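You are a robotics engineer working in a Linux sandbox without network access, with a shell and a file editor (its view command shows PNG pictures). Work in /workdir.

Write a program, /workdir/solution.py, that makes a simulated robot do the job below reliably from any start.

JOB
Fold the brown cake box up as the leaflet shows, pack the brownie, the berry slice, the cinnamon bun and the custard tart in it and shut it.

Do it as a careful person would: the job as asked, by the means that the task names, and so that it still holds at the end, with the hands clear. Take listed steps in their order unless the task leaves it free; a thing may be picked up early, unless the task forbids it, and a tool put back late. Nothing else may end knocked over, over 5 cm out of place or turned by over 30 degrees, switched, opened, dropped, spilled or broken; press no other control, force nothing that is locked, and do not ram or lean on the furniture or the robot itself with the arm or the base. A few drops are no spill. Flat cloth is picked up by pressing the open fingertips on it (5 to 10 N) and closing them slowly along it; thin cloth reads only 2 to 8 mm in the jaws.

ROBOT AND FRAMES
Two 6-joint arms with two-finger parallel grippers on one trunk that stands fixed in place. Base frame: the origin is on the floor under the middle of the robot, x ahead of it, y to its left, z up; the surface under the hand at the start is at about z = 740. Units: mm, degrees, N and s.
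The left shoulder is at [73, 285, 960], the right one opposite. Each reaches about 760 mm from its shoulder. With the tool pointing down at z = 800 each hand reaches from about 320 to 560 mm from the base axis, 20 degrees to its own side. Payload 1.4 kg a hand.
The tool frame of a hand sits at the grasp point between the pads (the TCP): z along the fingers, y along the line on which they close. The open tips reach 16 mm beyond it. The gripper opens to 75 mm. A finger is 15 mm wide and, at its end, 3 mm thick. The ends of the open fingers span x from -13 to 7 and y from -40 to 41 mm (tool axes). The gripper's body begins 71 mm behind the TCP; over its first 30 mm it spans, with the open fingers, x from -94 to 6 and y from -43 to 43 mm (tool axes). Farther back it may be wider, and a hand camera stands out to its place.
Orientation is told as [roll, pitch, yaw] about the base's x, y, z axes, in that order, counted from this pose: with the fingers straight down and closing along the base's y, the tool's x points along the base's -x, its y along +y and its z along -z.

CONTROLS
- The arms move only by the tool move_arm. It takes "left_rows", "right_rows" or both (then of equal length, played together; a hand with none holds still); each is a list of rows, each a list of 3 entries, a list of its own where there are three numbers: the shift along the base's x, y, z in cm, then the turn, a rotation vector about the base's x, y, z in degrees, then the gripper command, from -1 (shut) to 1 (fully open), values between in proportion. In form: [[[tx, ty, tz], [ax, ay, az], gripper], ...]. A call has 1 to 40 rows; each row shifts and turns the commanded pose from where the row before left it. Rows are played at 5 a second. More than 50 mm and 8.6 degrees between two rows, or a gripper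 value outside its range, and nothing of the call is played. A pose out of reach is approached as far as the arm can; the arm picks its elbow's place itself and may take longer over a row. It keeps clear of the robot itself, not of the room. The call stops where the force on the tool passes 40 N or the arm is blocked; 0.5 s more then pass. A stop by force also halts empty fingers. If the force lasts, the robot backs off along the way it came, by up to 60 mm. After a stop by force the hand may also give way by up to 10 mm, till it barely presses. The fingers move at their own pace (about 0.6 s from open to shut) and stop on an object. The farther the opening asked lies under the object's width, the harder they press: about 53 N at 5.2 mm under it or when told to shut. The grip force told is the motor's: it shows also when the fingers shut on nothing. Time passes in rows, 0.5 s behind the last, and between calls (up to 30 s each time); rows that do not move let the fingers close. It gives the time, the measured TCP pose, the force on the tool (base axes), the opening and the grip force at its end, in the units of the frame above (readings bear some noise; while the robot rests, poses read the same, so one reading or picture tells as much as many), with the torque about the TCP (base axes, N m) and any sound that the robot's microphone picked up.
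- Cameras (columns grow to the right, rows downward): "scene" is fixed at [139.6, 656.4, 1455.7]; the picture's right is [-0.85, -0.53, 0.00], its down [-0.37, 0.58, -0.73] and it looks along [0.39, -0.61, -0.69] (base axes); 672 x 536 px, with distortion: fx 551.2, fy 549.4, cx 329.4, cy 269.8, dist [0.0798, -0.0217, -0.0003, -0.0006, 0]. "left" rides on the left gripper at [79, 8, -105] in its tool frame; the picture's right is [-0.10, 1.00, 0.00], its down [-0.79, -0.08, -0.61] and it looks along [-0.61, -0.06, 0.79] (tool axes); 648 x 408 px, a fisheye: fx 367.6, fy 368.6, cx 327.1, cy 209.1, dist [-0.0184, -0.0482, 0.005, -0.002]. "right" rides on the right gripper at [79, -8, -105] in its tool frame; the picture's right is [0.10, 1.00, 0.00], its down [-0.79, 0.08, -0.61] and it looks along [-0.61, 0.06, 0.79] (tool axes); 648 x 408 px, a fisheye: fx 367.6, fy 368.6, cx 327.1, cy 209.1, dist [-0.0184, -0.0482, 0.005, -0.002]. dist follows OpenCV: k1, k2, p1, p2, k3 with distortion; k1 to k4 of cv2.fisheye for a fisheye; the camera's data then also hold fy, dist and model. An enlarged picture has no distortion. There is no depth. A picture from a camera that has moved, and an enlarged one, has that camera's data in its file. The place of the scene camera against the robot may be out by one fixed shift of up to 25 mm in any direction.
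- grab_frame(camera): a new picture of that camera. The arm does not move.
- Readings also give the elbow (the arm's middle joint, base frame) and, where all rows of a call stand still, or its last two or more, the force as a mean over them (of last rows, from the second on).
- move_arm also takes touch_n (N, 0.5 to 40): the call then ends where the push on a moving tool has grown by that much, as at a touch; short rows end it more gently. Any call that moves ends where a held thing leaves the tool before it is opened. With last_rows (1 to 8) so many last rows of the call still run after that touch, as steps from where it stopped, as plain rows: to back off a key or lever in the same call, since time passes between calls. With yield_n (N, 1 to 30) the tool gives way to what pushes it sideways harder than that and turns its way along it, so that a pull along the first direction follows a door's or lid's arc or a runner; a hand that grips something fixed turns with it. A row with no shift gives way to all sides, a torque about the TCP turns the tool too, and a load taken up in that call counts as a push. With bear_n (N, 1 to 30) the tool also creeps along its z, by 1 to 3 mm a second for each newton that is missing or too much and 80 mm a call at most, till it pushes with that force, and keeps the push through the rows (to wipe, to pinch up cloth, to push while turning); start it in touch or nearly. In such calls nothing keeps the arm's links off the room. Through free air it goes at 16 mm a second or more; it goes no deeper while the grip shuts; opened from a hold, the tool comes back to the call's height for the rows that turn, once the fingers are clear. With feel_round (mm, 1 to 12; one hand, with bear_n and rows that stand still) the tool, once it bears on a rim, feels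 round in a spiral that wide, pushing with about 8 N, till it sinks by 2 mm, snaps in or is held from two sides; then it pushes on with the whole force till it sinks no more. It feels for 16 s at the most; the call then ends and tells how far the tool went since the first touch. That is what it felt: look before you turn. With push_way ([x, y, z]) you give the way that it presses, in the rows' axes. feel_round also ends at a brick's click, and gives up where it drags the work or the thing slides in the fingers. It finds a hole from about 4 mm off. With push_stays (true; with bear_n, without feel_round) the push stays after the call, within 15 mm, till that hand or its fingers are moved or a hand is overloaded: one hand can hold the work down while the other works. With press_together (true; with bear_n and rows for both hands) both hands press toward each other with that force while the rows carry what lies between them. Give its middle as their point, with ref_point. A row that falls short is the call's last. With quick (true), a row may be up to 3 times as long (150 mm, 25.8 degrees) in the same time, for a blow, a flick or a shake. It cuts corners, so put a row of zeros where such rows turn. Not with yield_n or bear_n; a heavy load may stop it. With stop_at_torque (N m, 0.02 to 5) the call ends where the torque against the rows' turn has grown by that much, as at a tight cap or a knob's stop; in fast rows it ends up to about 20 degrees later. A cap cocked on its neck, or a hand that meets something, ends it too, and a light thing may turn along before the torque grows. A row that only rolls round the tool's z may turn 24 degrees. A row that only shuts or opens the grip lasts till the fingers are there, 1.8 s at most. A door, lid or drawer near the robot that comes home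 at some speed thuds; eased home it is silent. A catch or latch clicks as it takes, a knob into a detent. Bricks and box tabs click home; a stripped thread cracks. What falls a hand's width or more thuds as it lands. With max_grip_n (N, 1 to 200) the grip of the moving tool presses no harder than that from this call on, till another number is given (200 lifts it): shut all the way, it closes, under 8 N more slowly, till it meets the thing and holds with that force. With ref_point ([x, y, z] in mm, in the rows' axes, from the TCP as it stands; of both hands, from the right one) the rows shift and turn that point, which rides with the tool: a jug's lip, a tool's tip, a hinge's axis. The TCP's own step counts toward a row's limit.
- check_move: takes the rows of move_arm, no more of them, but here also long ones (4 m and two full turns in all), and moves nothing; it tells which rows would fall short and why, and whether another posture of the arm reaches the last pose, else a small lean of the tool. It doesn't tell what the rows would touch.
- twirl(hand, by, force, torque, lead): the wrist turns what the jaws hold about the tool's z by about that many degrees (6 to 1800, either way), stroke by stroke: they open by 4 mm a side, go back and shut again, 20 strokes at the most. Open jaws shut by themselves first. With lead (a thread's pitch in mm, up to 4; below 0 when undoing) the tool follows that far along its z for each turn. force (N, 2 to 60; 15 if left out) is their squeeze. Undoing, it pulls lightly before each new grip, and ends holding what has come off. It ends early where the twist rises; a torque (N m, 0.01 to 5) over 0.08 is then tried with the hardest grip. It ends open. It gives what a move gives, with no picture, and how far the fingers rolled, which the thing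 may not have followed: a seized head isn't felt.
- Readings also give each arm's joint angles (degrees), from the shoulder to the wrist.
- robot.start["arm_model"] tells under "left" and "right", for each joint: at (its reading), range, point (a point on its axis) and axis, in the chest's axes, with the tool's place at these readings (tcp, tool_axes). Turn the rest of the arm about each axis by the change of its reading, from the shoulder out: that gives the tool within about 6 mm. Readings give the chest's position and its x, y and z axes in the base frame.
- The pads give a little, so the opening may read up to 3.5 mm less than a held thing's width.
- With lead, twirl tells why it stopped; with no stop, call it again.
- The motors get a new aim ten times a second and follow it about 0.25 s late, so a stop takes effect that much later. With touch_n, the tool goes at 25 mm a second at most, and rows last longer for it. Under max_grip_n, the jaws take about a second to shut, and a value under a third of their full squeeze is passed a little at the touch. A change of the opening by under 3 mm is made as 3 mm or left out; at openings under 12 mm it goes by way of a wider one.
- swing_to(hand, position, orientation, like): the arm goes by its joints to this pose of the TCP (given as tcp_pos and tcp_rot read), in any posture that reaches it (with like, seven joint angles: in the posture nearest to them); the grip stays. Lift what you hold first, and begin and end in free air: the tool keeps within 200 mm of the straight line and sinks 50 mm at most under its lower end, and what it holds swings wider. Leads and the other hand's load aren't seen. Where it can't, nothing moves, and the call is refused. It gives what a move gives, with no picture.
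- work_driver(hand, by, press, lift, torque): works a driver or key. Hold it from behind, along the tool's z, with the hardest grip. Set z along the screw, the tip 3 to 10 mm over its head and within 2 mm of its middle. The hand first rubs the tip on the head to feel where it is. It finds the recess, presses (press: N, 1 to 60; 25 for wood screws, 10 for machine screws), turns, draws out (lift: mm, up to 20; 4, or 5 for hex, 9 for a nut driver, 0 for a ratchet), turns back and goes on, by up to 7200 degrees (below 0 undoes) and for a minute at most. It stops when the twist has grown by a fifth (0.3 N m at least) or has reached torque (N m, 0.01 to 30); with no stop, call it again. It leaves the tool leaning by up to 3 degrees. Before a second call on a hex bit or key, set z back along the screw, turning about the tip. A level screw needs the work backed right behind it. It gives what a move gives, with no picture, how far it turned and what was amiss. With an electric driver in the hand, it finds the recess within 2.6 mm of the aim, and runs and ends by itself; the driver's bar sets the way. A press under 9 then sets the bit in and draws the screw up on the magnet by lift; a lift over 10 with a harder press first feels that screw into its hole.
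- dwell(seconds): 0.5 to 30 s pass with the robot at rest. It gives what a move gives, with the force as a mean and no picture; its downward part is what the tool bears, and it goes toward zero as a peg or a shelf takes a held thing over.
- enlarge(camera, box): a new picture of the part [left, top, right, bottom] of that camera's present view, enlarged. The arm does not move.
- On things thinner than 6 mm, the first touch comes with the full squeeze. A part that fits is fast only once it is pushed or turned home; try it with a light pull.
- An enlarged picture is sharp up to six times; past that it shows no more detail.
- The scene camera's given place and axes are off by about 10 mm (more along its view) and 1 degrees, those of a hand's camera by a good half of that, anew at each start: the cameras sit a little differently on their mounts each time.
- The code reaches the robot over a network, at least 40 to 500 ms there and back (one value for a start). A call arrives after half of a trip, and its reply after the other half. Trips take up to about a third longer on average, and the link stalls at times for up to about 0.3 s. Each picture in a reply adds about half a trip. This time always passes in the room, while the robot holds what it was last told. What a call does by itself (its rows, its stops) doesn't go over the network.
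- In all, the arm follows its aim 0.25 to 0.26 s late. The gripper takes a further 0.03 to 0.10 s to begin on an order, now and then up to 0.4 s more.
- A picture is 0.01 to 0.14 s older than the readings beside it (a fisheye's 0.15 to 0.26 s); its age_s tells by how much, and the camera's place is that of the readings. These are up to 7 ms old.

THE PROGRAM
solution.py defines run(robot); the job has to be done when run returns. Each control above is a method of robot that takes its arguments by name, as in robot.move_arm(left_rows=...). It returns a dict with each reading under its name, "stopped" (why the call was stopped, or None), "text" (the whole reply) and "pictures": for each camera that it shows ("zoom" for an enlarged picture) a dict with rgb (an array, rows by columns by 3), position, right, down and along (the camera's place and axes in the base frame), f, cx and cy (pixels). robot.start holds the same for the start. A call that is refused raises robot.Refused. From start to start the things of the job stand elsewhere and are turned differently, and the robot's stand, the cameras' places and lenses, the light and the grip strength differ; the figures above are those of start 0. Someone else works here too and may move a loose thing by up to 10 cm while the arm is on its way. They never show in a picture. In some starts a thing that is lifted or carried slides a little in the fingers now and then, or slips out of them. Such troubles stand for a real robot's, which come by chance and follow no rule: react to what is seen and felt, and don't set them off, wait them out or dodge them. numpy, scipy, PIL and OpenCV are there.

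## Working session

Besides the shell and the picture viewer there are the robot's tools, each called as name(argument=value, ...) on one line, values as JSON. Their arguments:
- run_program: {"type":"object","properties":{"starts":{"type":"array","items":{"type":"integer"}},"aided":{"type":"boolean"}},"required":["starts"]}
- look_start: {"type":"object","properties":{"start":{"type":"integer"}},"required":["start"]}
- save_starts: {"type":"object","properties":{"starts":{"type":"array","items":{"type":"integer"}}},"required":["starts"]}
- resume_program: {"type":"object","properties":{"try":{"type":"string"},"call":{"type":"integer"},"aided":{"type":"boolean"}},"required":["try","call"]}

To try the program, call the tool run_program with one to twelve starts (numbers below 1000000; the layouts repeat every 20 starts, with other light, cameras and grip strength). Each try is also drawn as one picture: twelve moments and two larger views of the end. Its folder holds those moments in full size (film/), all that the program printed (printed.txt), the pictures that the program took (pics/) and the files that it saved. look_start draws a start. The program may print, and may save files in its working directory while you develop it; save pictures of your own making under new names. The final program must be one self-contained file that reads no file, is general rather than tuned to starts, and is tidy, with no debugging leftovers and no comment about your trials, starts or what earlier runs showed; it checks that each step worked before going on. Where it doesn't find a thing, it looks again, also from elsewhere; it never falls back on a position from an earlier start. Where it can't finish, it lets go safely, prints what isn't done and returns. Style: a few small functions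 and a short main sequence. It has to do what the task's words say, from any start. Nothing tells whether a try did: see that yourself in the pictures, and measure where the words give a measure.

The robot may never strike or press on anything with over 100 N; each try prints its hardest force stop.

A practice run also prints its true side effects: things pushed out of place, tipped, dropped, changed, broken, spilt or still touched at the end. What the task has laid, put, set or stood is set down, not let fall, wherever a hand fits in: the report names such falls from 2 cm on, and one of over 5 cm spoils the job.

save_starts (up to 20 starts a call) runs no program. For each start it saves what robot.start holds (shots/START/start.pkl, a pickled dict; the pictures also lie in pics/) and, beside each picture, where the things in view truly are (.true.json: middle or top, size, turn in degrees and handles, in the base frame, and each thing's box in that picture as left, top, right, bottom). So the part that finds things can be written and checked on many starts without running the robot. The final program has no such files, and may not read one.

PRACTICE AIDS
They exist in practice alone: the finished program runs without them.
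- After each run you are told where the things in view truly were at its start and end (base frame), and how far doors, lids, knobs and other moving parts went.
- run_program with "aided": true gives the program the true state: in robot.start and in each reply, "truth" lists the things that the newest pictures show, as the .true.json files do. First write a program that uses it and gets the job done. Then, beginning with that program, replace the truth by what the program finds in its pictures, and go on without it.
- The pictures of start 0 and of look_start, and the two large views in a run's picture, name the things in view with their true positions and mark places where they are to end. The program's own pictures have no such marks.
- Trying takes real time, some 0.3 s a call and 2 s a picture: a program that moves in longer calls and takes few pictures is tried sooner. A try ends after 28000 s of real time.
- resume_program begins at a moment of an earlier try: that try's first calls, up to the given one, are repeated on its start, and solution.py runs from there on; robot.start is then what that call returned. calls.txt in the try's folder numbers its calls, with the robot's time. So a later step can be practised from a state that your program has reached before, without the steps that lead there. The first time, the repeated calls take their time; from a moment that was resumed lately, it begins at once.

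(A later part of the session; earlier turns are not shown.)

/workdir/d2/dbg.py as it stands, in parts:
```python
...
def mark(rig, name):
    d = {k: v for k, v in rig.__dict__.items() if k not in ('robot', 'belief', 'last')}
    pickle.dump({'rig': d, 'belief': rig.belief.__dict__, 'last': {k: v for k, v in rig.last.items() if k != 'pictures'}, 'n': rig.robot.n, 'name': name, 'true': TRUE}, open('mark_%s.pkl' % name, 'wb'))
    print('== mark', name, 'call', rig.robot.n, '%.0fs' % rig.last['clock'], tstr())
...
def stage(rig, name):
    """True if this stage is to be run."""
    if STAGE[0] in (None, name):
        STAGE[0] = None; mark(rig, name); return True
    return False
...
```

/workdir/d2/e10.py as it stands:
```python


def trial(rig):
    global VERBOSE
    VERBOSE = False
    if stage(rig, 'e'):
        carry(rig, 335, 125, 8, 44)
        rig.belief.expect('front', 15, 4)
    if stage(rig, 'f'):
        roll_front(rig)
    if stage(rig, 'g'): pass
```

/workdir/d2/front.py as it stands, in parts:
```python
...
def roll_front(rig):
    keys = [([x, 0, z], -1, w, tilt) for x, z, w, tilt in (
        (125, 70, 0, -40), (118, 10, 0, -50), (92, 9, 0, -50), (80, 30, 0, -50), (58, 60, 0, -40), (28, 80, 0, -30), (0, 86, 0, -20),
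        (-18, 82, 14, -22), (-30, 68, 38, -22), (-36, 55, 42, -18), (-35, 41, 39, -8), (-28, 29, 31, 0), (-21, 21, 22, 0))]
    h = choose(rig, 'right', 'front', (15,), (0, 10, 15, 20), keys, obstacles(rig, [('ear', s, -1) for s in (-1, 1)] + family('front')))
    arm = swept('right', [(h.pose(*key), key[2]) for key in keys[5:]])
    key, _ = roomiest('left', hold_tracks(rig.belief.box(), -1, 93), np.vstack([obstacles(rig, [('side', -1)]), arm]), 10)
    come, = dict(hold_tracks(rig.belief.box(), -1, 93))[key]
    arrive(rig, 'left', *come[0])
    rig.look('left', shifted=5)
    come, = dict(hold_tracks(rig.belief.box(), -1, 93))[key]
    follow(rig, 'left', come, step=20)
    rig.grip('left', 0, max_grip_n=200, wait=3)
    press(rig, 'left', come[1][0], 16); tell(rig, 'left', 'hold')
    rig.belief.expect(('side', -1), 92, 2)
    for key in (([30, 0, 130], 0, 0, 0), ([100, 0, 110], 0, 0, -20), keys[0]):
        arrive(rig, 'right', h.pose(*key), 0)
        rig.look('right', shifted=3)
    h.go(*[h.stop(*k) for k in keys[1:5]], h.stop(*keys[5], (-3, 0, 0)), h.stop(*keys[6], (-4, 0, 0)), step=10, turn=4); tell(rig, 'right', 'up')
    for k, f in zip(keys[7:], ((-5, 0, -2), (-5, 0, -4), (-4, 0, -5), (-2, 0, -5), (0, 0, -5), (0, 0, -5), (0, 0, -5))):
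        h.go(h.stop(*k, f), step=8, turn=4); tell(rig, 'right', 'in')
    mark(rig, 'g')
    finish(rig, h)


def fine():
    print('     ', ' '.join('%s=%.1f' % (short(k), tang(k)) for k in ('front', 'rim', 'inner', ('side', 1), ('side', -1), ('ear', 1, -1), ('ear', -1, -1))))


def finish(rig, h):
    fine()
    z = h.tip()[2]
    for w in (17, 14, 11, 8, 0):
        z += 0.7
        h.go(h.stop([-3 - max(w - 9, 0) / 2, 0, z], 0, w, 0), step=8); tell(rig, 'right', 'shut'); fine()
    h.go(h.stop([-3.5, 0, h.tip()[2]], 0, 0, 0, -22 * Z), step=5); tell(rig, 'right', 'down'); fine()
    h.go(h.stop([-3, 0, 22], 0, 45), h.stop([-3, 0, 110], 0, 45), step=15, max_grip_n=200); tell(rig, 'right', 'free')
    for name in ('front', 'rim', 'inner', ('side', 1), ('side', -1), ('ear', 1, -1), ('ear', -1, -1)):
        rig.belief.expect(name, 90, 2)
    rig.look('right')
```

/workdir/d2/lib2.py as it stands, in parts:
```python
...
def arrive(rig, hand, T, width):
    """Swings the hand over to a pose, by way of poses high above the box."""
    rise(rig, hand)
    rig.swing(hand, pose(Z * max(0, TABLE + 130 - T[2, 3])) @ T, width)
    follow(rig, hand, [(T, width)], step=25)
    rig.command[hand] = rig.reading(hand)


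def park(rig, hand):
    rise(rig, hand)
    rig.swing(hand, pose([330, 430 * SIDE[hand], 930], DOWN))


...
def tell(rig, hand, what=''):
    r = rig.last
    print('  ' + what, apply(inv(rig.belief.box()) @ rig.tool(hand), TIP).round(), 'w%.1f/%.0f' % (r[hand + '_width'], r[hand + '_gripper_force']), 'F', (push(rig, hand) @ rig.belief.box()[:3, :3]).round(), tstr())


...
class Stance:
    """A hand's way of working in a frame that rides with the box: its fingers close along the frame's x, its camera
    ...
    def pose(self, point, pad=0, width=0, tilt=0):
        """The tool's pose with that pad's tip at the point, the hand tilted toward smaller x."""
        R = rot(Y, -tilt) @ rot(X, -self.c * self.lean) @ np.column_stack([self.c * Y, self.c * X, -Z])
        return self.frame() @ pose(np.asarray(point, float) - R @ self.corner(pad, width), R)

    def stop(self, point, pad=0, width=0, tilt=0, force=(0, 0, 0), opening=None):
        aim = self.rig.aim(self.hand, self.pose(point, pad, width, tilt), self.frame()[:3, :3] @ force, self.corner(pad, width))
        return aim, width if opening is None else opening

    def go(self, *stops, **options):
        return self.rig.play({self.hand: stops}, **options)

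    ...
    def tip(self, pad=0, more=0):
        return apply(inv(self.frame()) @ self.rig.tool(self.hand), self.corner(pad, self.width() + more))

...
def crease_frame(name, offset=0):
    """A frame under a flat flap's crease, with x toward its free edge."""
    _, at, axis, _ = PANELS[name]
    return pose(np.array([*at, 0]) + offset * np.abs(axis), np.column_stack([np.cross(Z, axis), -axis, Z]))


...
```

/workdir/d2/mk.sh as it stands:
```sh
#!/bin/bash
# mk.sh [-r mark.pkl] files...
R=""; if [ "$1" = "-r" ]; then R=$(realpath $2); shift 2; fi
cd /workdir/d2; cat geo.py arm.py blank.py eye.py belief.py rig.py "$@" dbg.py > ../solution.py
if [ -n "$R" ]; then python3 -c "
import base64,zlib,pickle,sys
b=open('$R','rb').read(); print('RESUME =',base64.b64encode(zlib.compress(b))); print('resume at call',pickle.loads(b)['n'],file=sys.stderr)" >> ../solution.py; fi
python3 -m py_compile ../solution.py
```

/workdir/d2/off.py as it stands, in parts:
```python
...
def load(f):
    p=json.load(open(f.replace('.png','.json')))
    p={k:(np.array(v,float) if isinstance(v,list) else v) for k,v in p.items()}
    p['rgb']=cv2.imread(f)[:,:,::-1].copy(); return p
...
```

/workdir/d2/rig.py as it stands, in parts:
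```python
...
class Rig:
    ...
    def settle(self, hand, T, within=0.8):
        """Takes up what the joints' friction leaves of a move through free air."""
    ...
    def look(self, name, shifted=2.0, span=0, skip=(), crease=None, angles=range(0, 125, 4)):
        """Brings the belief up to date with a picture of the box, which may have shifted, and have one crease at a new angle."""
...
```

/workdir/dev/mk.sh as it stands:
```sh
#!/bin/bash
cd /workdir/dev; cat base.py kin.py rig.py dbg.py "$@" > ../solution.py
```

resume_program(try="runs/037_start30", call=213, aided=true)

```text
start 30: the program ran to its end; ended at 369 s after 29 calls; force stops 0; side effects: cake box inner is still touched; picture: runs/051_start30/film.png
truly, at the start (base frame, mm): brown cake box middle [368.0, 164.0, 741.0], turned 2.0 degrees; brownie middle [612.0, -214.0, 759.0], turned -116.0 degrees; brown cake box inside top [368.0, 166.0, 743.0], turned 2.0 degrees; berry slice middle [570.0, -293.0, 759.0], turned -122.0 degrees; cinnamon bun middle [529.0, -170.0, 761.0], turned -99.0 degrees; custard tart middle [488.0, -248.0, 759.0], turned -119.0 degrees; brown cake box front wall middle [372.0, 47.0, 741.0], turned to -0.0 degrees (shut 90.0, open 0.0); brown cake box left front ear middle [260.0, 43.0, 741.0], turned to -0.0 degrees (shut 90.0, open 0.0); brown cake box wall top middle [373.0, 18.0, 741.0], turned to -0.0 degrees (shut 90.0, open 0.0); brown cake box left side middle [256.0, 160.0, 741.0], turned to 0.0 degrees (shut 90.0, open 0.0); brown cake box inner wall middle [374.0, -10.0, 741.0], turned to -0.0 degrees (shut 90.0, open 0.0); brown cake box right front ear middle [484.0, 51.0, 741.0], turned to -0.0 degrees (shut 90.0, open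 0.0); brown cake box right side middle [480.0, 168.0, 741.0], turned to 0.0 degrees (shut 90.0, open 0.0); brown cake box back wall middle [364.0, 282.0, 741.0], turned to -0.0 degrees (shut 90.0, open 0.0); brown cake box left back ear middle [252.0, 277.0, 741.0], turned to 0.0 degrees (shut 90.0, open 0.0); brown cake box right back ear middle [476.0, 285.0, 741.0], turned to 0.0 degrees (shut 90.0, open 0.0)
truly, at the end (base frame, mm): brown cake box middle [363.0, 190.0, 742.0], turned 6.0 degrees; brownie middle [612.0, -214.0, 759.0], turned -116.0 degrees; brown cake box inside top [362.0, 192.0, 743.0], turned 6.0 degrees; berry slice middle [570.0, -293.0, 759.0], turned -122.0 degrees; cinnamon bun middle [529.0, -170.0, 761.0], turned -99.0 degrees; custard tart middle [488.0, -248.0, 759.0], turned -119.0 degrees; brown cake box inner wall middle [381.0, 16.0, 741.0], turned to 0.1 degrees (shut 90.0, open 0.0); brown cake box wall top middle [378.0, 44.0, 741.0], turned to -0.1 degrees (shut 90.0, open 0.0); brown cake box front wall middle [375.0, 73.0, 742.0], turned to 0.0 degrees (shut 90.0, open 0.0); brown cake box left side middle [273.0, 180.0, 767.0], turned to 81.2 degrees (shut 90.0, open 0.0); brown cake box left front ear middle [284.0, 63.0, 767.0], turned to -1.3 degrees (shut 90.0, open 0.0); brown cake box left back ear middle [260.0, 296.0, 767.0], turned to -1.3 degrees (shut 90.0, open 0.0); brown cake box right front ear middle [477.0, 90.0, 768.0], turned to -38.5 degrees (shut 90.0, open 0.0); brown cake box back wall middle [350.0, 306.0, 742.0], turned to -0.2 degrees (shut 90.0, open 0.0); brown cake box right side middle [447.0, 199.0, 767.0], turned to 93.9 degrees (shut 90.0, open 0.0); brown cake box left lid wing middle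 [237.0, 411.0, 742.0], turned to 0.4 degrees (shut 90.0, open 0.0)
truly, parts that move: brown cake box front wall turns from 90 (shut) to 0 (open) degrees: -0 at the start, -0 to -0 on the way, 0 at the end; brown cake box left front ear turns from 90 (shut) to 0 (open) degrees: -0 at the start, -5.2 to -0 on the way, -1.3 at the end; brown cake box wall top turns from 90 (shut) to 0 (open) degrees: -0 at the start, -0.1 to 0.4 on the way, -0.1 at the end; brown cake box left side turns from 90 (shut) to 0 (open) degrees: 0 at the start, 0 to 138 on the way, 81.2 at the end; brown cake box inner wall turns from 90 (shut) to 0 (open) degrees: -0 at the start, -0 to 0.1 on the way, 0.1 at the end; brown cake box right front ear turns from 90 (shut) to 0 (open) degrees: -0 at the start, -72.6 to -0 on the way, -38.5 at the end; brown cake box right side turns from 90 (shut) to 0 (open) degrees: 0 at the start, 0 to 162.4 on the way, 93.9 at the end; brown cake box back wall turns from 90 (shut) to 0 (open) degrees: -0 at the start, -0.2 to -0 on the way, -0.2 at the end
== mark c call 213 318s T[357 191 742 8.0 side-=81 ear+-=-7 side+=86 ear++=-7]
  plan right room 58 (15, (0, -170), 0, 0)
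  pin [  -6.1 -173.7    2.4] [  1.2   0.3 -26. ]
  plan left room 28 (30, 1, 20)
tip [-29.4  -1.6  32.3] [-2.3 -0.8 -3.6] 139.8
tip True [-31.2  -1.1  29.8] [ -0.4  -1.2 -10.6] 142.7 -12.9 -12.7
tip True [-36.3  -0.   24.9] [ -3.6   0.  -18.7] 147.1 -22.5 -22.4
tip True [-41.4   0.9  18.8] [ -6.1  -0.4 -23.5] 150.6 -32.9 -32.6
tip True [-44.8   1.4  13.5] [ -5.5  -0.7 -29.8] 155.7 -49.7 -49.4
tip True [-47.1   1.2   8.5] [ -6.5  -1.4 -31.4] 162.4 -72.8 -72.6
rest 93.9 T[356 189 742 8.0 ear+-=-38 side+=94 ear++=-39]
  plan left room 30 (30, -1, 20)
tip [-26.8  -2.9  33.5] [-4.3 -0.4 -7.3] 138.0
tip True [-22.3  -5.   30.8] [-2.9 -1.5 -4.9] 138.0 -5.3 -5.2
tip True [-17.1 -10.1  25.6] [-3.6 -1.8 -5.8] 137.4 -5.3 -5.2
tip True [-12.  -15.6  20.7] [-4.3 -0.1 -8.5] 137.4 -5.4 -5.2
tip True [ -6.2 -21.3  15.4] [-2.9 -1.9 -8.6] 136.7 -4.6 -4.5
tip True [ -2.1 -28.8  10. ] [-4.  -1.4 -2.1] 107.8 -1.3 -1.3
rest 81.2 T[363 190 742 6.0 ]
== mark d call 242 368s T[363 190 742 6.0 ]
```

```bash
cd /workdir/d2; python3 - <<'E'
s=open('front.py').read()
s=s.replace("mark(rig, 'g')","mark(rig, 'fg')")
a=s.index("def finish")
b=s.index("    h.go(h.stop([-3, 0, 22], 0, 45)")
s=s[:a]+'''def finish(rig, h):
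    fine()
    for grip in (9, 14, 6):
        h.go(h.stop([-3, 0, 26], 0, 0, 0), step=2, max_grip_n=grip, wait=3); tell(rig, 'right', 'shut'); fine()
        for z in (19, 12):
            h.go(h.stop([-3, 0, z], 0, 0, 0, -1.3 * grip * Z), step=3); tell(rig, 'right', 'down'); fine()
'''+s[b:]
open('front.py','w').write(s)
E
cd ..; d2/mk.sh -r runs/048_start30/mark_f.pkl lib2.py lib3.py front.py e10.py
```

```text
resume at call 277
```

resume_program(try="runs/048_start30", call=277, aided=true)

```text
start 30: the program ran to its end; ended at 533 s after 35 calls; force stops 0; side effects: cake box left side is still touched; picture: runs/052_start30/film.png
truly, at the start (base frame, mm): brown cake box middle [368.0, 164.0, 741.0], turned 2.0 degrees; brownie middle [612.0, -214.0, 759.0], turned -116.0 degrees; brown cake box inside top [368.0, 166.0, 743.0], turned 2.0 degrees; berry slice middle [570.0, -293.0, 759.0], turned -122.0 degrees; cinnamon bun middle [529.0, -170.0, 761.0], turned -99.0 degrees; custard tart middle [488.0, -248.0, 759.0], turned -119.0 degrees; brown cake box front wall middle [372.0, 47.0, 741.0], turned to -0.0 degrees (shut 90.0, open 0.0); brown cake box left front ear middle [260.0, 43.0, 741.0], turned to -0.0 degrees (shut 90.0, open 0.0); brown cake box wall top middle [373.0, 18.0, 741.0], turned to -0.0 degrees (shut 90.0, open 0.0); brown cake box left side middle [256.0, 160.0, 741.0], turned to 0.0 degrees (shut 90.0, open 0.0); brown cake box inner wall middle [374.0, -10.0, 741.0], turned to -0.0 degrees (shut 90.0, open 0.0); brown cake box right front ear middle [484.0, 51.0, 741.0], turned to -0.0 degrees (shut 90.0, open 0.0); brown cake box right side middle [480.0, 168.0, 741.0], turned to 0.0 degrees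 (shut 90.0, open 0.0); brown cake box back wall middle [364.0, 282.0, 741.0], turned to -0.0 degrees (shut 90.0, open 0.0); brown cake box left back ear middle [252.0, 277.0, 741.0], turned to 0.0 degrees (shut 90.0, open 0.0); brown cake box right back ear middle [476.0, 285.0, 741.0], turned to 0.0 degrees (shut 90.0, open 0.0)
truly, at the end (base frame, mm): brown cake box middle [352.0, 120.0, 741.0], turned 6.0 degrees; brownie middle [612.0, -214.0, 759.0], turned -116.0 degrees; brown cake box inside top [352.0, 121.0, 743.0], turned 6.0 degrees; berry slice middle [570.0, -293.0, 759.0], turned -122.0 degrees; cinnamon bun middle [529.0, -170.0, 761.0], turned -99.0 degrees; custard tart middle [488.0, -248.0, 759.0], turned -119.0 degrees; brown cake box left side middle [267.0, 111.0, 767.0], turned to 91.0 degrees (shut 90.0, open 0.0); brown cake box inner wall middle [363.0, 19.0, 803.0], turned to 36.6 degrees (shut 90.0, open 0.0); brown cake box wall top middle [365.0, -2.0, 785.0], turned to 56.2 degrees (shut 90.0, open 0.0); brown cake box left back ear middle [285.0, 204.0, 767.0], turned to 84.3 degrees (shut 90.0, open 0.0); brown cake box left front ear middle [305.0, 25.0, 767.0], turned to 88.1 degrees (shut 90.0, open 0.0); brown cake box front wall middle [364.0, 12.0, 761.0], turned to 51.0 degrees (shut 90.0, open 0.0); brown cake box right front ear middle [421.0, 35.0, 769.0], turned to 84.0 degrees (shut 90.0, open 0.0); brown cake box back wall middle [340.0, 236.0, 742.0], turned to 0.1 degrees (shut 90.0, open 0.0); brown cake box right side middle [440.0, 129.0, 767.0], turned to 86.0 degrees (shut 90.0, open 0.0); brown cake box right back ear middle [403.0, 221.0, 769.0], turned to 74.7 degrees (shut 90.0, open 0.0)
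truly, parts that move: brown cake box front wall turns from 90 (shut) to 0 (open) degrees: -0 at the start, -0 to 90.6 on the way, 51 at the end; brown cake box left front ear turns from 90 (shut) to 0 (open) degrees: -0 at the start, -0 to 92.6 on the way, 88.1 at the end; brown cake box wall top turns from 90 (shut) to 0 (open) degrees: -0 at the start, -0 to 98.5 on the way, 56.2 at the end; brown cake box left side turns from 90 (shut) to 0 (open) degrees: 0 at the start, 0 to 91.5 on the way, 91 at the end; brown cake box inner wall turns from 90 (shut) to 0 (open) degrees: -0 at the start, -0 to 64.5 on the way, 36.6 at the end; brown cake box right front ear turns from 90 (shut) to 0 (open) degrees: -0 at the start, -0 to 98.1 on the way, 84 at the end; brown cake box right side turns from 90 (shut) to 0 (open) degrees: 0 at the start, 0 to 90.4 on the way, 86 at the end; brown cake box back wall turns from 90 (shut) to 0 (open) degrees: -0 at the start, -0 to 0.3 on the way, 0.1 at the end
ear++=75]
  plan right room 34 (15, -1, 15)
  plan left room 12 (50, 0, 1)
  hold [-85.   2.  27.] w2.1/56 F [  1.  -3. -19.] T[352 123 741 7.0 side-=91 front=11]
  up [ 22. -86.  88.] w0.0/42 F [2. 3. 0.] T[352 123 741 7.0 ear--=90 front=86 rim=7 ear+-=89 inner=6 side+=82]
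  in [ 22. -76.  82.] w13.8/0 F [ 0.  3. -4.] T[352 123 741 7.0 front=91 rim=15 ear+-=92 inner=12]
  in [ 22. -71.  65.] w38.0/0 F [ 1.  3. -3.] T[352 123 741 7.0 ear--=92 rim=45 ear+-=95]
  in [ 22. -67.  51.] w42.1/0 F [ 1.  2. -4.] T[352 123 741 7.0 rim=68 ear+-=98 side+=85]
  in [ 22. -68.  39.] w39.1/0 F [ 1.  1. -4.] T[352 123 741 7.0 ear--=90 rim=94 ear+-=94 side+=90]
  in [ 23. -72.  30.] w31.3/1 F [ 1. -0. -6.] T[352 123 741 7.0 rim=98 ear+-=91 inner=32]
  in [ 23. -77.  22.] w21.6/2 F [-1. -2. -6.] T[352 123 741 7.0 inner=58]
== mark fg call 301 510s T[352 123 741 7.0 ]
      front=90.5 rim=98.3 inner=57.8 side+=90.4 side-=91.5 ear+-=90.0 ear--=90.0
  shut [ 24. -79.  23.] w19.8/8 F [-1. -4.  3.] T[352 122 742 7.0 inner=62]
      front=88.9 rim=97.0 inner=62.2 side+=90.3 side-=91.5 ear+-=89.6 ear--=89.6
  down [ 23. -80.  19.] w19.8/7 F [  2.  -1. -13.] T[352 122 741 7.0 ]
      front=88.8 rim=97.0 inner=62.3 side+=90.3 side-=91.5 ear+-=89.6 ear--=89.6
  down [ 22. -79.  16.] w20.5/11 F [  2.  -0. -21.] T[352 122 741 7.0 ]
      front=88.8 rim=97.0 inner=62.4 side+=90.3 side-=91.5 ear+-=89.6 ear--=89.6
  shut [ 24. -80.  23.] w20.5/11 F [ 1. -2.  4.] T[353 120 743 6.0 tilt1 ]
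      front=88.8 rim=96.5 inner=63.1 side+=90.3 side-=91.5 ear+-=89.6 ear--=89.6
  down [ 21. -82.  17.] w20.2/11 F [ -1.  -1. -17.] T[352 120 741 6.0 rim=96]
      front=88.8 rim=96.3 inner=63.4 side+=90.3 side-=91.0 ear+-=89.6 ear--=89.6
  down [ 21. -81.  14.] w20.9/14 F [  2.  -1. -23.] T[352 120 741 6.0 ]
      front=88.8 rim=96.3 inner=63.5 side+=90.3 side-=90.9 ear+-=89.6 ear--=89.6
  shut [ 23. -81.  23.] w21.4/2 F [-1. -3. -0.] T[352 120 742 6.0 tilt1 ]
      front=88.7 rim=95.4 inner=62.5 side+=89.9 side-=91.5 ear+-=89.5 ear--=89.6
  down [ 23. -82.  18.] w20.5/5 F [ 1. -1. -7.] T[352 120 741 6.0 inner=64]
      front=88.8 rim=95.4 inner=64.5 side+=89.8 side-=90.9 ear+-=89.5 ear--=89.6
  down [ 23. -82.  16.] w20.7/7 F [  2.  -1. -13.] T[352 120 741 6.0 ]
      front=88.8 rim=95.5 inner=64.5 side+=89.8 side-=90.9 ear+-=89.5 ear--=89.6
  free [ 22. -88. 109.] w44.9/0 F [-1. -0.  1.] T[352 120 741 6.0 ear--=88 front=51 rim=56 ear+-=84 inner=37 side+=86]
== mark g call 312 533s T[352 120 741 6.0 ]
```

```bash
cd /workdir/d2; python3 - <<'E'
import json
for x in json.load(open('/workdir/shots/1/pics/000_left.true.json'))['things']+json.load(open('/workdir/shots/1/pics/000_scene.true.json'))['things']:
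    if any(k in x['name'] for k in('inner','front wall','wall top')): print({k:v for k,v in x.items() if k!='box'})
s=open('front.py').read()
s=s.replace("    mark(rig, 'fg')\n    finish(rig, h)\n","")
a=s.index("def finish")
b=s.index("    h.go(h.stop([-3, 0, 22], 0, 45)")
s=s[:a]+'''def finish(rig):
    h = Stance(rig, 'right', crease_frame('front', 15), -1, 15)
    fine()
    z = h.tip(1)[2]
    for w, tilt in ((19, -5), (15, -10), (11, -10), (6, -6), (0, 0)):
        h.go(h.stop([1.5, 0, z], 1, max(w, 9), tilt, opening=w), step=3, turn=3); tell(rig, 'right', 'shut'); fine()
    for grip in (25, 15, 9):
        h.go(h.stop([-3, 0, h.tip()[2] - 2], 0, 0, 0, -grip * Z), step=3, max_grip_n=grip, wait=3); tell(rig, 'right', 'down'); fine()
'''+s[b:]
open('front.py','w').write(s)
s=open('e10.py').read()
s=s.replace("    if stage(rig, 'g')","    if stage(rig, 'fg'):\n        finish(rig)\n    if stage(rig, 'g')")
open('e10.py','w').write(s)
E
cd ..; d2/mk.sh -r runs/052_start30/mark_fg.pkl lib2.py lib3.py front.py e10.py
```

```text
{'name': 'brown cake box front wall', 'centre': [351.0, -75.0, 741.0], 'moves': 'turns', 'axis': [-1.0, -0.07, 0.0], 'pivot': [349.0, -49.0, 741.0], 'now': -0.0, 'shut_open': [90.0, 0.0]}
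{'name': 'brown cake box wall top', 'centre': [353.0, -104.0, 741.0], 'moves': 'turns', 'axis': [-1.0, -0.07, 0.0], 'pivot': [353.0, -100.0, 741.0], 'now': -0.0, 'shut_open': [90.0, 0.0]}
{'name': 'brown cake box front wall', 'centre': [351.0, -75.0, 741.0], 'moves': 'turns', 'axis': [-1.0, -0.07, 0.0], 'pivot': [349.0, -49.0, 741.0], 'now': -0.0, 'shut_open': [90.0, 0.0]}
{'name': 'brown cake box wall top', 'centre': [353.0, -104.0, 741.0], 'moves': 'turns', 'axis': [-1.0, -0.07, 0.0], 'pivot': [353.0, -100.0, 741.0], 'now': -0.0, 'shut_open': [90.0, 0.0]}resume at call 301
```

resume_program(try="runs/052_start30", call=301, aided=true)

```text
start 30: the program ran to its end; ended at 525 s after 10 calls; force stops 0; side effects: cake box left side is still touched; picture: runs/053_start30/film.png
truly, at the start (base frame, mm): brown cake box middle [368.0, 164.0, 741.0], turned 2.0 degrees; brownie middle [612.0, -214.0, 759.0], turned -116.0 degrees; brown cake box inside top [368.0, 166.0, 743.0], turned 2.0 degrees; berry slice middle [570.0, -293.0, 759.0], turned -122.0 degrees; cinnamon bun middle [529.0, -170.0, 761.0], turned -99.0 degrees; custard tart middle [488.0, -248.0, 759.0], turned -119.0 degrees; brown cake box front wall middle [372.0, 47.0, 741.0], turned to -0.0 degrees (shut 90.0, open 0.0); brown cake box left front ear middle [260.0, 43.0, 741.0], turned to -0.0 degrees (shut 90.0, open 0.0); brown cake box wall top middle [373.0, 18.0, 741.0], turned to -0.0 degrees (shut 90.0, open 0.0); brown cake box left side middle [256.0, 160.0, 741.0], turned to 0.0 degrees (shut 90.0, open 0.0); brown cake box inner wall middle [374.0, -10.0, 741.0], turned to -0.0 degrees (shut 90.0, open 0.0); brown cake box right front ear middle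 [484.0, 51.0, 741.0], turned to -0.0 degrees (shut 90.0, open 0.0); brown cake box right side middle [480.0, 168.0, 741.0], turned to 0.0 degrees (shut 90.0, open 0.0); brown cake box back wall middle [364.0, 282.0, 741.0], turned to -0.0 degrees (shut 90.0, open 0.0); brown cake box left back ear middle [252.0, 277.0, 741.0], turned to 0.0 degrees (shut 90.0, open 0.0); brown cake box right back ear middle [476.0, 285.0, 741.0], turned to 0.0 degrees (shut 90.0, open 0.0)
truly, at the end (base frame, mm): brown cake box middle [352.0, 123.0, 741.0], turned 7.0 degrees; brownie middle [612.0, -214.0, 759.0], turned -116.0 degrees; brown cake box inside top [352.0, 124.0, 743.0], turned 7.0 degrees; berry slice middle [570.0, -293.0, 759.0], turned -122.0 degrees; cinnamon bun middle [529.0, -170.0, 761.0], turned -99.0 degrees; custard tart middle [488.0, -248.0, 759.0], turned -119.0 degrees; brown cake box left side middle [267.0, 112.0, 767.0], turned to 91.6 degrees (shut 90.0, open 0.0); brown cake box inner wall middle [364.0, 25.0, 797.0], turned to 52.7 degrees (shut 90.0, open 0.0); brown cake box wall top middle [367.0, 1.0, 785.0], turned to 54.0 degrees (shut 90.0, open 0.0); brown cake box left back ear middle [284.0, 206.0, 766.0], turned to 84.3 degrees (shut 90.0, open 0.0); brown cake box left front ear middle [306.0, 27.0, 766.0], turned to 88.5 degrees (shut 90.0, open 0.0); brown cake box front wall middle [365.0, 16.0, 761.0], turned to 51.0 degrees (shut 90.0, open 0.0); brown cake box right front ear middle [422.0, 39.0, 769.0], turned to 84.0 degrees (shut 90.0, open 0.0); brown cake box back wall middle [338.0, 239.0, 741.0], turned to 0.0 degrees (shut 90.0, open 0.0); brown cake box right side middle [440.0, 133.0, 767.0], turned to 86.0 degrees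 (shut 90.0, open 0.0); brown cake box right back ear middle [401.0, 225.0, 769.0], turned to 74.7 degrees (shut 90.0, open 0.0)
truly, parts that move: brown cake box front wall turns from 90 (shut) to 0 (open) degrees: -0 at the start, -0 to 90.6 on the way, 51 at the end; brown cake box left front ear turns from 90 (shut) to 0 (open) degrees: -0 at the start, -0 to 92.6 on the way, 88.5 at the end; brown cake box wall top turns from 90 (shut) to 0 (open) degrees: -0 at the start, -0 to 98.5 on the way, 54 at the end; brown cake box left side turns from 90 (shut) to 0 (open) degrees: 0 at the start, 0 to 91.6 on the way, 91.6 at the end; brown cake box inner wall turns from 90 (shut) to 0 (open) degrees: -0 at the start, -0 to 90.9 on the way, 52.7 at the end; brown cake box right front ear turns from 90 (shut) to 0 (open) degrees: -0 at the start, -0 to 98.1 on the way, 84 at the end; brown cake box right side turns from 90 (shut) to 0 (open) degrees: 0 at the start, 0 to 90.4 on the way, 86 at the end; brown cake box back wall turns from 90 (shut) to 0 (open) degrees: -0 at the start, -0 to 0.1 on the way, 0 at the end
== mark fg call 301 510s T[352 123 741 7.0 side-=92 rim=98 inner=58 front=90 ear+-=90 ear--=90 ear-+=84 side+=90 ear++=75]
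      front=90.5 rim=98.3 inner=57.8 side+=90.4 side-=91.5 ear+-=90.0 ear--=90.0
  shut [ 24. -78.  21.] w19.8/6 F [-2. -3. -3.] T[352 123 741 7.0 inner=62]
      front=88.9 rim=97.1 inner=62.1 side+=90.3 side-=91.5 ear+-=89.6 ear--=89.6
  shut [ 24. -80.  22.] w16.1/14 F [-2. -3. -1.] T[352 123 741 7.0 rim=83 inner=82]
      front=88.7 rim=83.4 inner=82.1 side+=89.7 side-=91.5 ear+-=89.5 ear--=89.6
  shut [ 24. -81.  22.] w15.4/31 F [ 1. -1. -0.] T[352 123 741 7.0 rim=81 inner=86]
      front=88.7 rim=81.1 inner=85.8 side+=89.7 side-=91.5 ear+-=89.5 ear--=89.6
  shut [ 23. -80.  22.] w15.0/55 F [2. 1. 1.] T[352 123 741 7.0 ]
      front=88.8 rim=80.7 inner=86.5 side+=89.7 side-=91.5 ear+-=89.5 ear--=89.6
  shut [ 21. -79.  22.] w14.7/55 F [ 2.  3. -4.] T[352 123 741 7.0 ]
      front=88.8 rim=80.1 inner=87.5 side+=89.7 side-=91.5 ear+-=89.5 ear--=89.6
  down [ 18. -83.  17.] w14.5/27 F [ -1.   0. -27.] T[352 123 741 7.0 rim=78 inner=90]
      front=88.9 rim=78.5 inner=90.0 side+=89.7 side-=91.5 ear+-=89.5 ear--=89.6
  down [ 19. -83.  17.] w14.5/17 F [  1.   0. -26.] T[352 123 741 7.0 ]
      front=88.9 rim=78.1 inner=90.5 side+=89.7 side-=91.5 ear+-=89.5 ear--=89.6
  down [ 22. -80.  17.] w15.0/11 F [  2.   0. -16.] T[352 123 741 7.0 ]
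      front=88.9 rim=77.8 inner=90.9 side+=89.7 side-=91.5 ear+-=89.5 ear--=89.6
  free [ 21. -87. 107.] w45.1/0 F [-1.  1.  1.] T[352 123 741 7.0 rim=54 inner=53 front=51 ear+-=84 side+=86]
== mark g call 311 524s T[352 123 741 7.0 ]
```

```bash
cd /workdir/d2; python3 - <<'E'
s=open('front.py').read()
a=s.index("    z = h.tip(1)[2]")
b=s.index("    h.go(h.stop([-3, 0, 22], 0, 45)")
s=s[:a]+'''    h.go(h.stop([1.5, 0, 20], 1, 30, 3), h.stop([1.5, 0, 8], 1, 30, 3, -2 * Z), step=4, turn=3); tell(rig, 'right', 'deep'); fine()
    for w, tilt in ((24, 0), (20, -2), (16, -4), (12, -4), (8, -3), (0, 0)):
        h.go(h.stop([1.5, 0, 8], 1, max(w, 9), tilt, opening=w), step=3, turn=3); tell(rig, 'right', 'shut'); fine()
    for grip in (25, 12):
        h.go(h.stop([-3, 0, h.tip()[2] - 1], 0, 0, 0, -0.5 * grip * Z), step=3, max_grip_n=grip, wait=3); tell(rig, 'right', 'down'); fine()
'''+s[b:]
open('front.py','w').write(s)
E
cd ..; d2/mk.sh -r runs/052_start30/mark_fg.pkl lib2.py lib3.py front.py e10.py
```

```text
resume at call 301
```

resume_program(try="runs/052_start30", call=301, aided=true)

```text
start 30: the program ran to its end; ended at 527 s after 12 calls; force stops 0; side effects: cake box left side is still touched; picture: runs/054_start30/film.png
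truly, at the start (base frame, mm): brown cake box middle [368.0, 164.0, 741.0], turned 2.0 degrees; brownie middle [612.0, -214.0, 759.0], turned -116.0 degrees; brown cake box inside top [368.0, 166.0, 743.0], turned 2.0 degrees; berry slice middle [570.0, -293.0, 759.0], turned -122.0 degrees; cinnamon bun middle [529.0, -170.0, 761.0], turned -99.0 degrees; custard tart middle [488.0, -248.0, 759.0], turned -119.0 degrees; brown cake box front wall middle [372.0, 47.0, 741.0], turned to -0.0 degrees (shut 90.0, open 0.0); brown cake box left front ear middle [260.0, 43.0, 741.0], turned to -0.0 degrees (shut 90.0, open 0.0); brown cake box wall top middle [373.0, 18.0, 741.0], turned to -0.0 degrees (shut 90.0, open 0.0); brown cake box left side middle [256.0, 160.0, 741.0], turned to 0.0 degrees (shut 90.0, open 0.0); brown cake box inner wall middle [374.0, -10.0, 741.0], turned to -0.0 degrees (shut 90.0, open 0.0); brown cake box right front ear middle [484.0, 51.0, 741.0], turned to -0.0 degrees (shut 90.0, open 0.0); brown cake box right side middle [480.0, 168.0, 741.0], turned to 0.0 degrees (shut 90.0, open 0.0); brown cake box back wall middle [364.0, 282.0, 741.0], turned to -0.0 degrees (shut 90.0, open 0.0); brown cake box left back ear middle [252.0, 277.0, 741.0], turned to 0.0 degrees (shut 90.0, open 0.0); brown cake box right back ear middle [476.0, 285.0, 741.0], turned to 0.0 degrees (shut 90.0, open 0.0)
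truly, at the end (base frame, mm): brown cake box middle [351.0, 120.0, 742.0], turned 6.0 degrees; brownie middle [612.0, -214.0, 759.0], turned -116.0 degrees; brown cake box inside top [351.0, 121.0, 743.0], turned 6.0 degrees; berry slice middle [570.0, -293.0, 759.0], turned -122.0 degrees; cinnamon bun middle [529.0, -170.0, 761.0], turned -99.0 degrees; custard tart middle [488.0, -248.0, 759.0], turned -119.0 degrees; brown cake box left side middle [265.0, 111.0, 767.0], turned to 91.4 degrees (shut 90.0, open 0.0); brown cake box wall top middle [360.0, 32.0, 793.0], turned to 77.6 degrees (shut 90.0, open 0.0); brown cake box left back ear middle [284.0, 204.0, 766.0], turned to 84.2 degrees (shut 90.0, open 0.0); brown cake box inner wall middle [360.0, 35.0, 769.0], turned to 101.4 degrees (shut 90.0, open 0.0); brown cake box front wall middle [360.0, 28.0, 767.0], turned to 89.6 degrees (shut 90.0, open 0.0); brown cake box left front ear middle [304.0, 26.0, 766.0], turned to 89.6 degrees (shut 90.0, open 0.0); brown cake box back wall middle [339.0, 236.0, 742.0], turned to -0.2 degrees (shut 90.0, open 0.0); brown cake box right side middle [437.0, 129.0, 767.0], turned to 88.6 degrees (shut 90.0, open 0.0); brown cake box right back ear middle [400.0, 221.0, 768.0], turned to 74.7 degrees (shut 90.0, open 0.0); brown cake box left lid wing middle [225.0, 340.0, 742.0], turned to 0.4 degrees (shut 90.0, open 0.0)
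truly, parts that move: brown cake box front wall turns from 90 (shut) to 0 (open) degrees: -0 at the start, -0 to 90.5 on the way, 89.6 at the end; brown cake box left front ear turns from 90 (shut) to 0 (open) degrees: -0 at the start, -0 to 90 on the way, 89.6 at the end; brown cake box wall top turns from 90 (shut) to 0 (open) degrees: -0 at the start, -0 to 98.3 on the way, 77.6 at the end; brown cake box left side turns from 90 (shut) to 0 (open) degrees: 0 at the start, 0 to 91.5 on the way, 91.4 at the end; brown cake box inner wall turns from 90 (shut) to 0 (open) degrees: -0 at the start, -0 to 108.5 on the way, 101.4 at the end; brown cake box right front ear turns from 90 (shut) to 0 (open) degrees: -0 at the start, -0 to -0 on the way, -0 at the end; brown cake box right side turns from 90 (shut) to 0 (open) degrees: 0 at the start, 0 to 90.4 on the way, 88.6 at the end; brown cake box back wall turns from 90 (shut) to 0 (open) degrees: -0 at the start, -0.2 to 0.2 on the way, -0.2 at the end
== mark fg call 301 510s T[352 123 741 7.0 side-=92 rim=98 inner=58 front=90 ear--=90 ear-+=84 side+=90 ear++=75 ear+-=90]
      front=90.5 rim=98.3 inner=57.8 side+=90.4 side-=91.5 ear+-=90.0 ear--=90.0
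  deep [ 23. -73.   8.] w29.9/2 F [ 1. -0. -4.] T[352 123 741 7.0 ]
      front=90.3 rim=97.9 inner=57.2 side+=90.4 side-=91.5 ear+-=90.0 ear--=89.8
  ! 514 ['stopped in row 2: the held thing left the tool; the commanded pose is now the measured one']
  shut [ 24. -77.   9.] w23.0/6 F [1. 1. 2.] T[352 122 742 7.0 rim=89 inner=73]
      front=88.8 rim=89.4 inner=73.2 side+=89.1 side-=91.5 ear+-=90.0 ear--=89.6
  shut [ 23. -79.   9.] w20.7/9 F [ 1. -1.  1.] T[352 121 742 7.0 rim=85 inner=80]
      front=88.7 rim=84.7 inner=80.3 side+=89.0 side-=91.5 ear+-=90.0 ear--=89.6
  shut [ 22. -82.  10.] w16.3/10 F [-1. -2. -0.] T[351 120 742 6.0 rim=76 inner=94]
      front=89.0 rim=76.0 inner=93.9 side+=89.0 side-=91.5 ear+-=90.0 ear--=89.6
  shut [ 22. -83.  10.] w14.3/21 F [-2. -1.  1.] T[351 120 742 6.0 rim=73 inner=100]
      front=89.2 rim=72.7 inner=99.7 side+=89.0 side-=91.5 ear+-=90.0 ear--=89.6
  shut [ 22. -86.  10.] w10.3/24 F [ 1. -0.  0.] T[352 119 743 6.0 rim=70 inner=108]
      front=89.8 rim=69.7 inner=108.5 side+=89.0 side-=91.5 ear+-=90.0 ear--=89.6
  shut [ 21. -86.  10.] w8.7/45 F [ 0. -1. -0.] T[352 119 743 6.0 rim=76 inner=105]
      front=89.8 rim=75.8 inner=104.6 side+=88.6 side-=91.4 ear+-=90.0 ear--=89.6
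  down [ 20. -86.   7.] w8.7/28 F [ -1.  -3. -10.] T[351 120 742 6.0 ]
      front=89.7 rim=76.2 inner=104.1 side+=88.6 side-=91.4 ear+-=90.0 ear--=89.6
  down [ 20. -86.   7.] w9.2/12 F [-1. -2. -7.] T[351 120 742 6.0 ]
      front=89.7 rim=76.5 inner=103.8 side+=88.6 side-=91.4 ear+-=90.0 ear--=89.6
  free [ 21. -87. 110.] w45.1/0 F [0. 0. 1.] T[351 120 742 6.0 inner=102]
== mark g call 313 527s T[351 120 742 6.0 ]
```

```bash
cd /workdir/d2; cat > e12.py <<'E'


def seat(rig, u):
    h = Stance(rig, 'right', crease_frame('front', u), -1, 15)
    arrive(rig, 'right', h.pose([-6, 0, 85]), 0)
    rig.look('right')
    rig.settle('right', h.pose([-6, 0, 60]))
    for f in (6, 12, 20, 28):
        h.go(h.stop([-6, 0, min(h.tip()[2], 56)], force=-f * Z), step=4); tell(rig, 'right', 'seat'); fine()
    h.go(h.stop([-6, 0, 100])); fine()


def trial(rig):
    global VERBOSE
    VERBOSE = False
    if stage(rig, 'g'):
        seat(rig, 15)
        rig.grip('left', 50, wait=2)
        park(rig, 'left')
        park(rig, 'right')
        rig.look('scene'); fine()
    if stage(rig, 'h'): pass
E
cd ..; d2/mk.sh -r runs/054_start30/mark_g.pkl lib2.py lib3.py front.py e12.py
```

```text
resume at call 313
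```

resume_program(try="runs/054_start30", call=313, aided=true)

```text
start 30: the program ran to its end; ended at 551 s after 17 calls; force stops 0; side effects: none; picture: runs/055_start30/film.png
truly, at the start (base frame, mm): brown cake box middle [368.0, 164.0, 741.0], turned 2.0 degrees; brownie middle [612.0, -214.0, 759.0], turned -116.0 degrees; brown cake box inside top [368.0, 166.0, 743.0], turned 2.0 degrees; berry slice middle [570.0, -293.0, 759.0], turned -122.0 degrees; cinnamon bun middle [529.0, -170.0, 761.0], turned -99.0 degrees; custard tart middle [488.0, -248.0, 759.0], turned -119.0 degrees; brown cake box front wall middle [372.0, 47.0, 741.0], turned to -0.0 degrees (shut 90.0, open 0.0); brown cake box left front ear middle [260.0, 43.0, 741.0], turned to -0.0 degrees (shut 90.0, open 0.0); brown cake box wall top middle [373.0, 18.0, 741.0], turned to -0.0 degrees (shut 90.0, open 0.0); brown cake box left side middle [256.0, 160.0, 741.0], turned to 0.0 degrees (shut 90.0, open 0.0); brown cake box inner wall middle [374.0, -10.0, 741.0], turned to -0.0 degrees (shut 90.0, open 0.0); brown cake box right front ear middle [484.0, 51.0, 741.0], turned to -0.0 degrees (shut 90.0, open 0.0); brown cake box right side middle [480.0, 168.0, 741.0], turned to 0.0 degrees (shut 90.0, open 0.0); brown cake box back wall middle [364.0, 282.0, 741.0], turned to -0.0 degrees (shut 90.0, open 0.0); brown cake box left back ear middle [252.0, 277.0, 741.0], turned to 0.0 degrees (shut 90.0, open 0.0); brown cake box right back ear middle [476.0, 285.0, 741.0], turned to 0.0 degrees (shut 90.0, open 0.0)
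truly, at the end (base frame, mm): brown cake box middle [351.0, 120.0, 742.0], turned 6.0 degrees; brownie middle [612.0, -214.0, 759.0], turned -116.0 degrees; brown cake box inside top [351.0, 121.0, 743.0], turned 6.0 degrees; berry slice middle [570.0, -293.0, 759.0], turned -122.0 degrees; cinnamon bun middle [529.0, -170.0, 761.0], turned -99.0 degrees; custard tart middle [488.0, -248.0, 759.0], turned -119.0 degrees; brown cake box lid flap middle [315.0, 455.0, 742.0], turned to 0.0 degrees (shut 90.0, open 0.0); brown cake box lid middle [327.0, 348.0, 741.0], turned to 0.1 degrees (shut 90.0, open 0.0); brown cake box right lid wing middle [428.0, 362.0, 742.0], turned to 0.1 degrees (shut 90.0, open 0.0); brown cake box left lid wing middle [225.0, 340.0, 742.0], turned to 0.4 degrees (shut 90.0, open 0.0); brown cake box right back ear middle [400.0, 221.0, 768.0], turned to 74.7 degrees (shut 90.0, open 0.0); brown cake box back wall middle [338.0, 236.0, 742.0], turned to -0.2 degrees (shut 90.0, open 0.0); brown cake box left back ear middle [284.0, 204.0, 766.0], turned to 84.2 degrees (shut 90.0, open 0.0); serving slate middle [550.0, -232.0, 744.0], turned -119.0 degrees; brown cake box right side middle [437.0, 129.0, 767.0], turned to 88.8 degrees (shut 90.0, open 0.0); brown cake box left side middle [265.0, 111.0, 767.0], turned to 91.4 degrees (shut 90.0, open 0.0)
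truly, parts that move: brown cake box front wall turns from 90 (shut) to 0 (open) degrees: -0 at the start, -0 to 90.5 on the way, 89.5 at the end; brown cake box left front ear turns from 90 (shut) to 0 (open) degrees: -0 at the start, -0 to 90 on the way, 89.6 at the end; brown cake box wall top turns from 90 (shut) to 0 (open) degrees: -0 at the start, -0 to 98.3 on the way, 83.1 at the end; brown cake box left side turns from 90 (shut) to 0 (open) degrees: 0 at the start, 0 to 91.5 on the way, 91.4 at the end; brown cake box inner wall turns from 90 (shut) to 0 (open) degrees: -0 at the start, -0 to 108.5 on the way, 96 at the end; brown cake box right front ear turns from 90 (shut) to 0 (open) degrees: -0 at the start, -0 to -0 on the way, -0 at the end; brown cake box right side turns from 90 (shut) to 0 (open) degrees: 0 at the start, 0 to 90.4 on the way, 88.8 at the end; brown cake box back wall turns from 90 (shut) to 0 (open) degrees: -0 at the start, -0.2 to 0.2 on the way, -0.2 at the end
== mark g call 313 527s T[351 120 742 6.0 side-=91 rim=78 ear-+=84 inner=102 front=90 ear--=90 side+=89 ear++=75 ear+-=90]
  seat [ 18. -90.  52.] w0.0/42 F [ 1.  0. -1.] T[351 120 742 6.0 ]
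      front=89.6 rim=78.6 inner=100.5 side+=88.7 side-=91.4 ear+-=90.0 ear--=89.6
  ! 536 ['heard: click, click']
  seat [ 17. -90.  50.] w0.0/42 F [  2.   2. -14.] T[351 120 742 6.0 rim=80 inner=99]
      front=89.5 rim=80.5 inner=98.6 side+=88.7 side-=91.4 ear+-=90.0 ear--=89.6
  seat [ 16. -92.  48.] w0.0/42 F [  2.   0. -24.] T[351 120 742 6.0 ]
      front=89.5 rim=81.0 inner=98.1 side+=88.7 side-=91.3 ear+-=90.0 ear--=89.6
  seat [ 13. -93.  43.] w0.0/42 F [  0.  -1. -29.] T[351 120 742 6.0 rim=83 inner=96]
      front=89.5 rim=82.9 inner=96.3 side+=88.8 side-=91.3 ear+-=90.0 ear--=89.6
      front=89.5 rim=83.1 inner=96.0 side+=88.8 side-=91.4 ear+-=90.0 ear--=89.6
      front=89.5 rim=83.1 inner=96.0 side+=88.8 side-=91.4 ear+-=90.0 ear--=89.6
== mark h call 330 551s T[351 120 742 6.0 ]
```

```bash
cd /workdir; ls runs/055_start30 runs/055_start30/pics
```

```text
runs/055_start30:
calls.txt
film
film.png
log.pkl
mark_g.pkl
mark_h.pkl
pics
printed.txt
solution.py
v002_right.jpg
v016_scene.jpg

runs/055_start30/pics:
367_right.json
367_right.png
370_right.json
370_right.png
385_scene.json
385_scene.png
```

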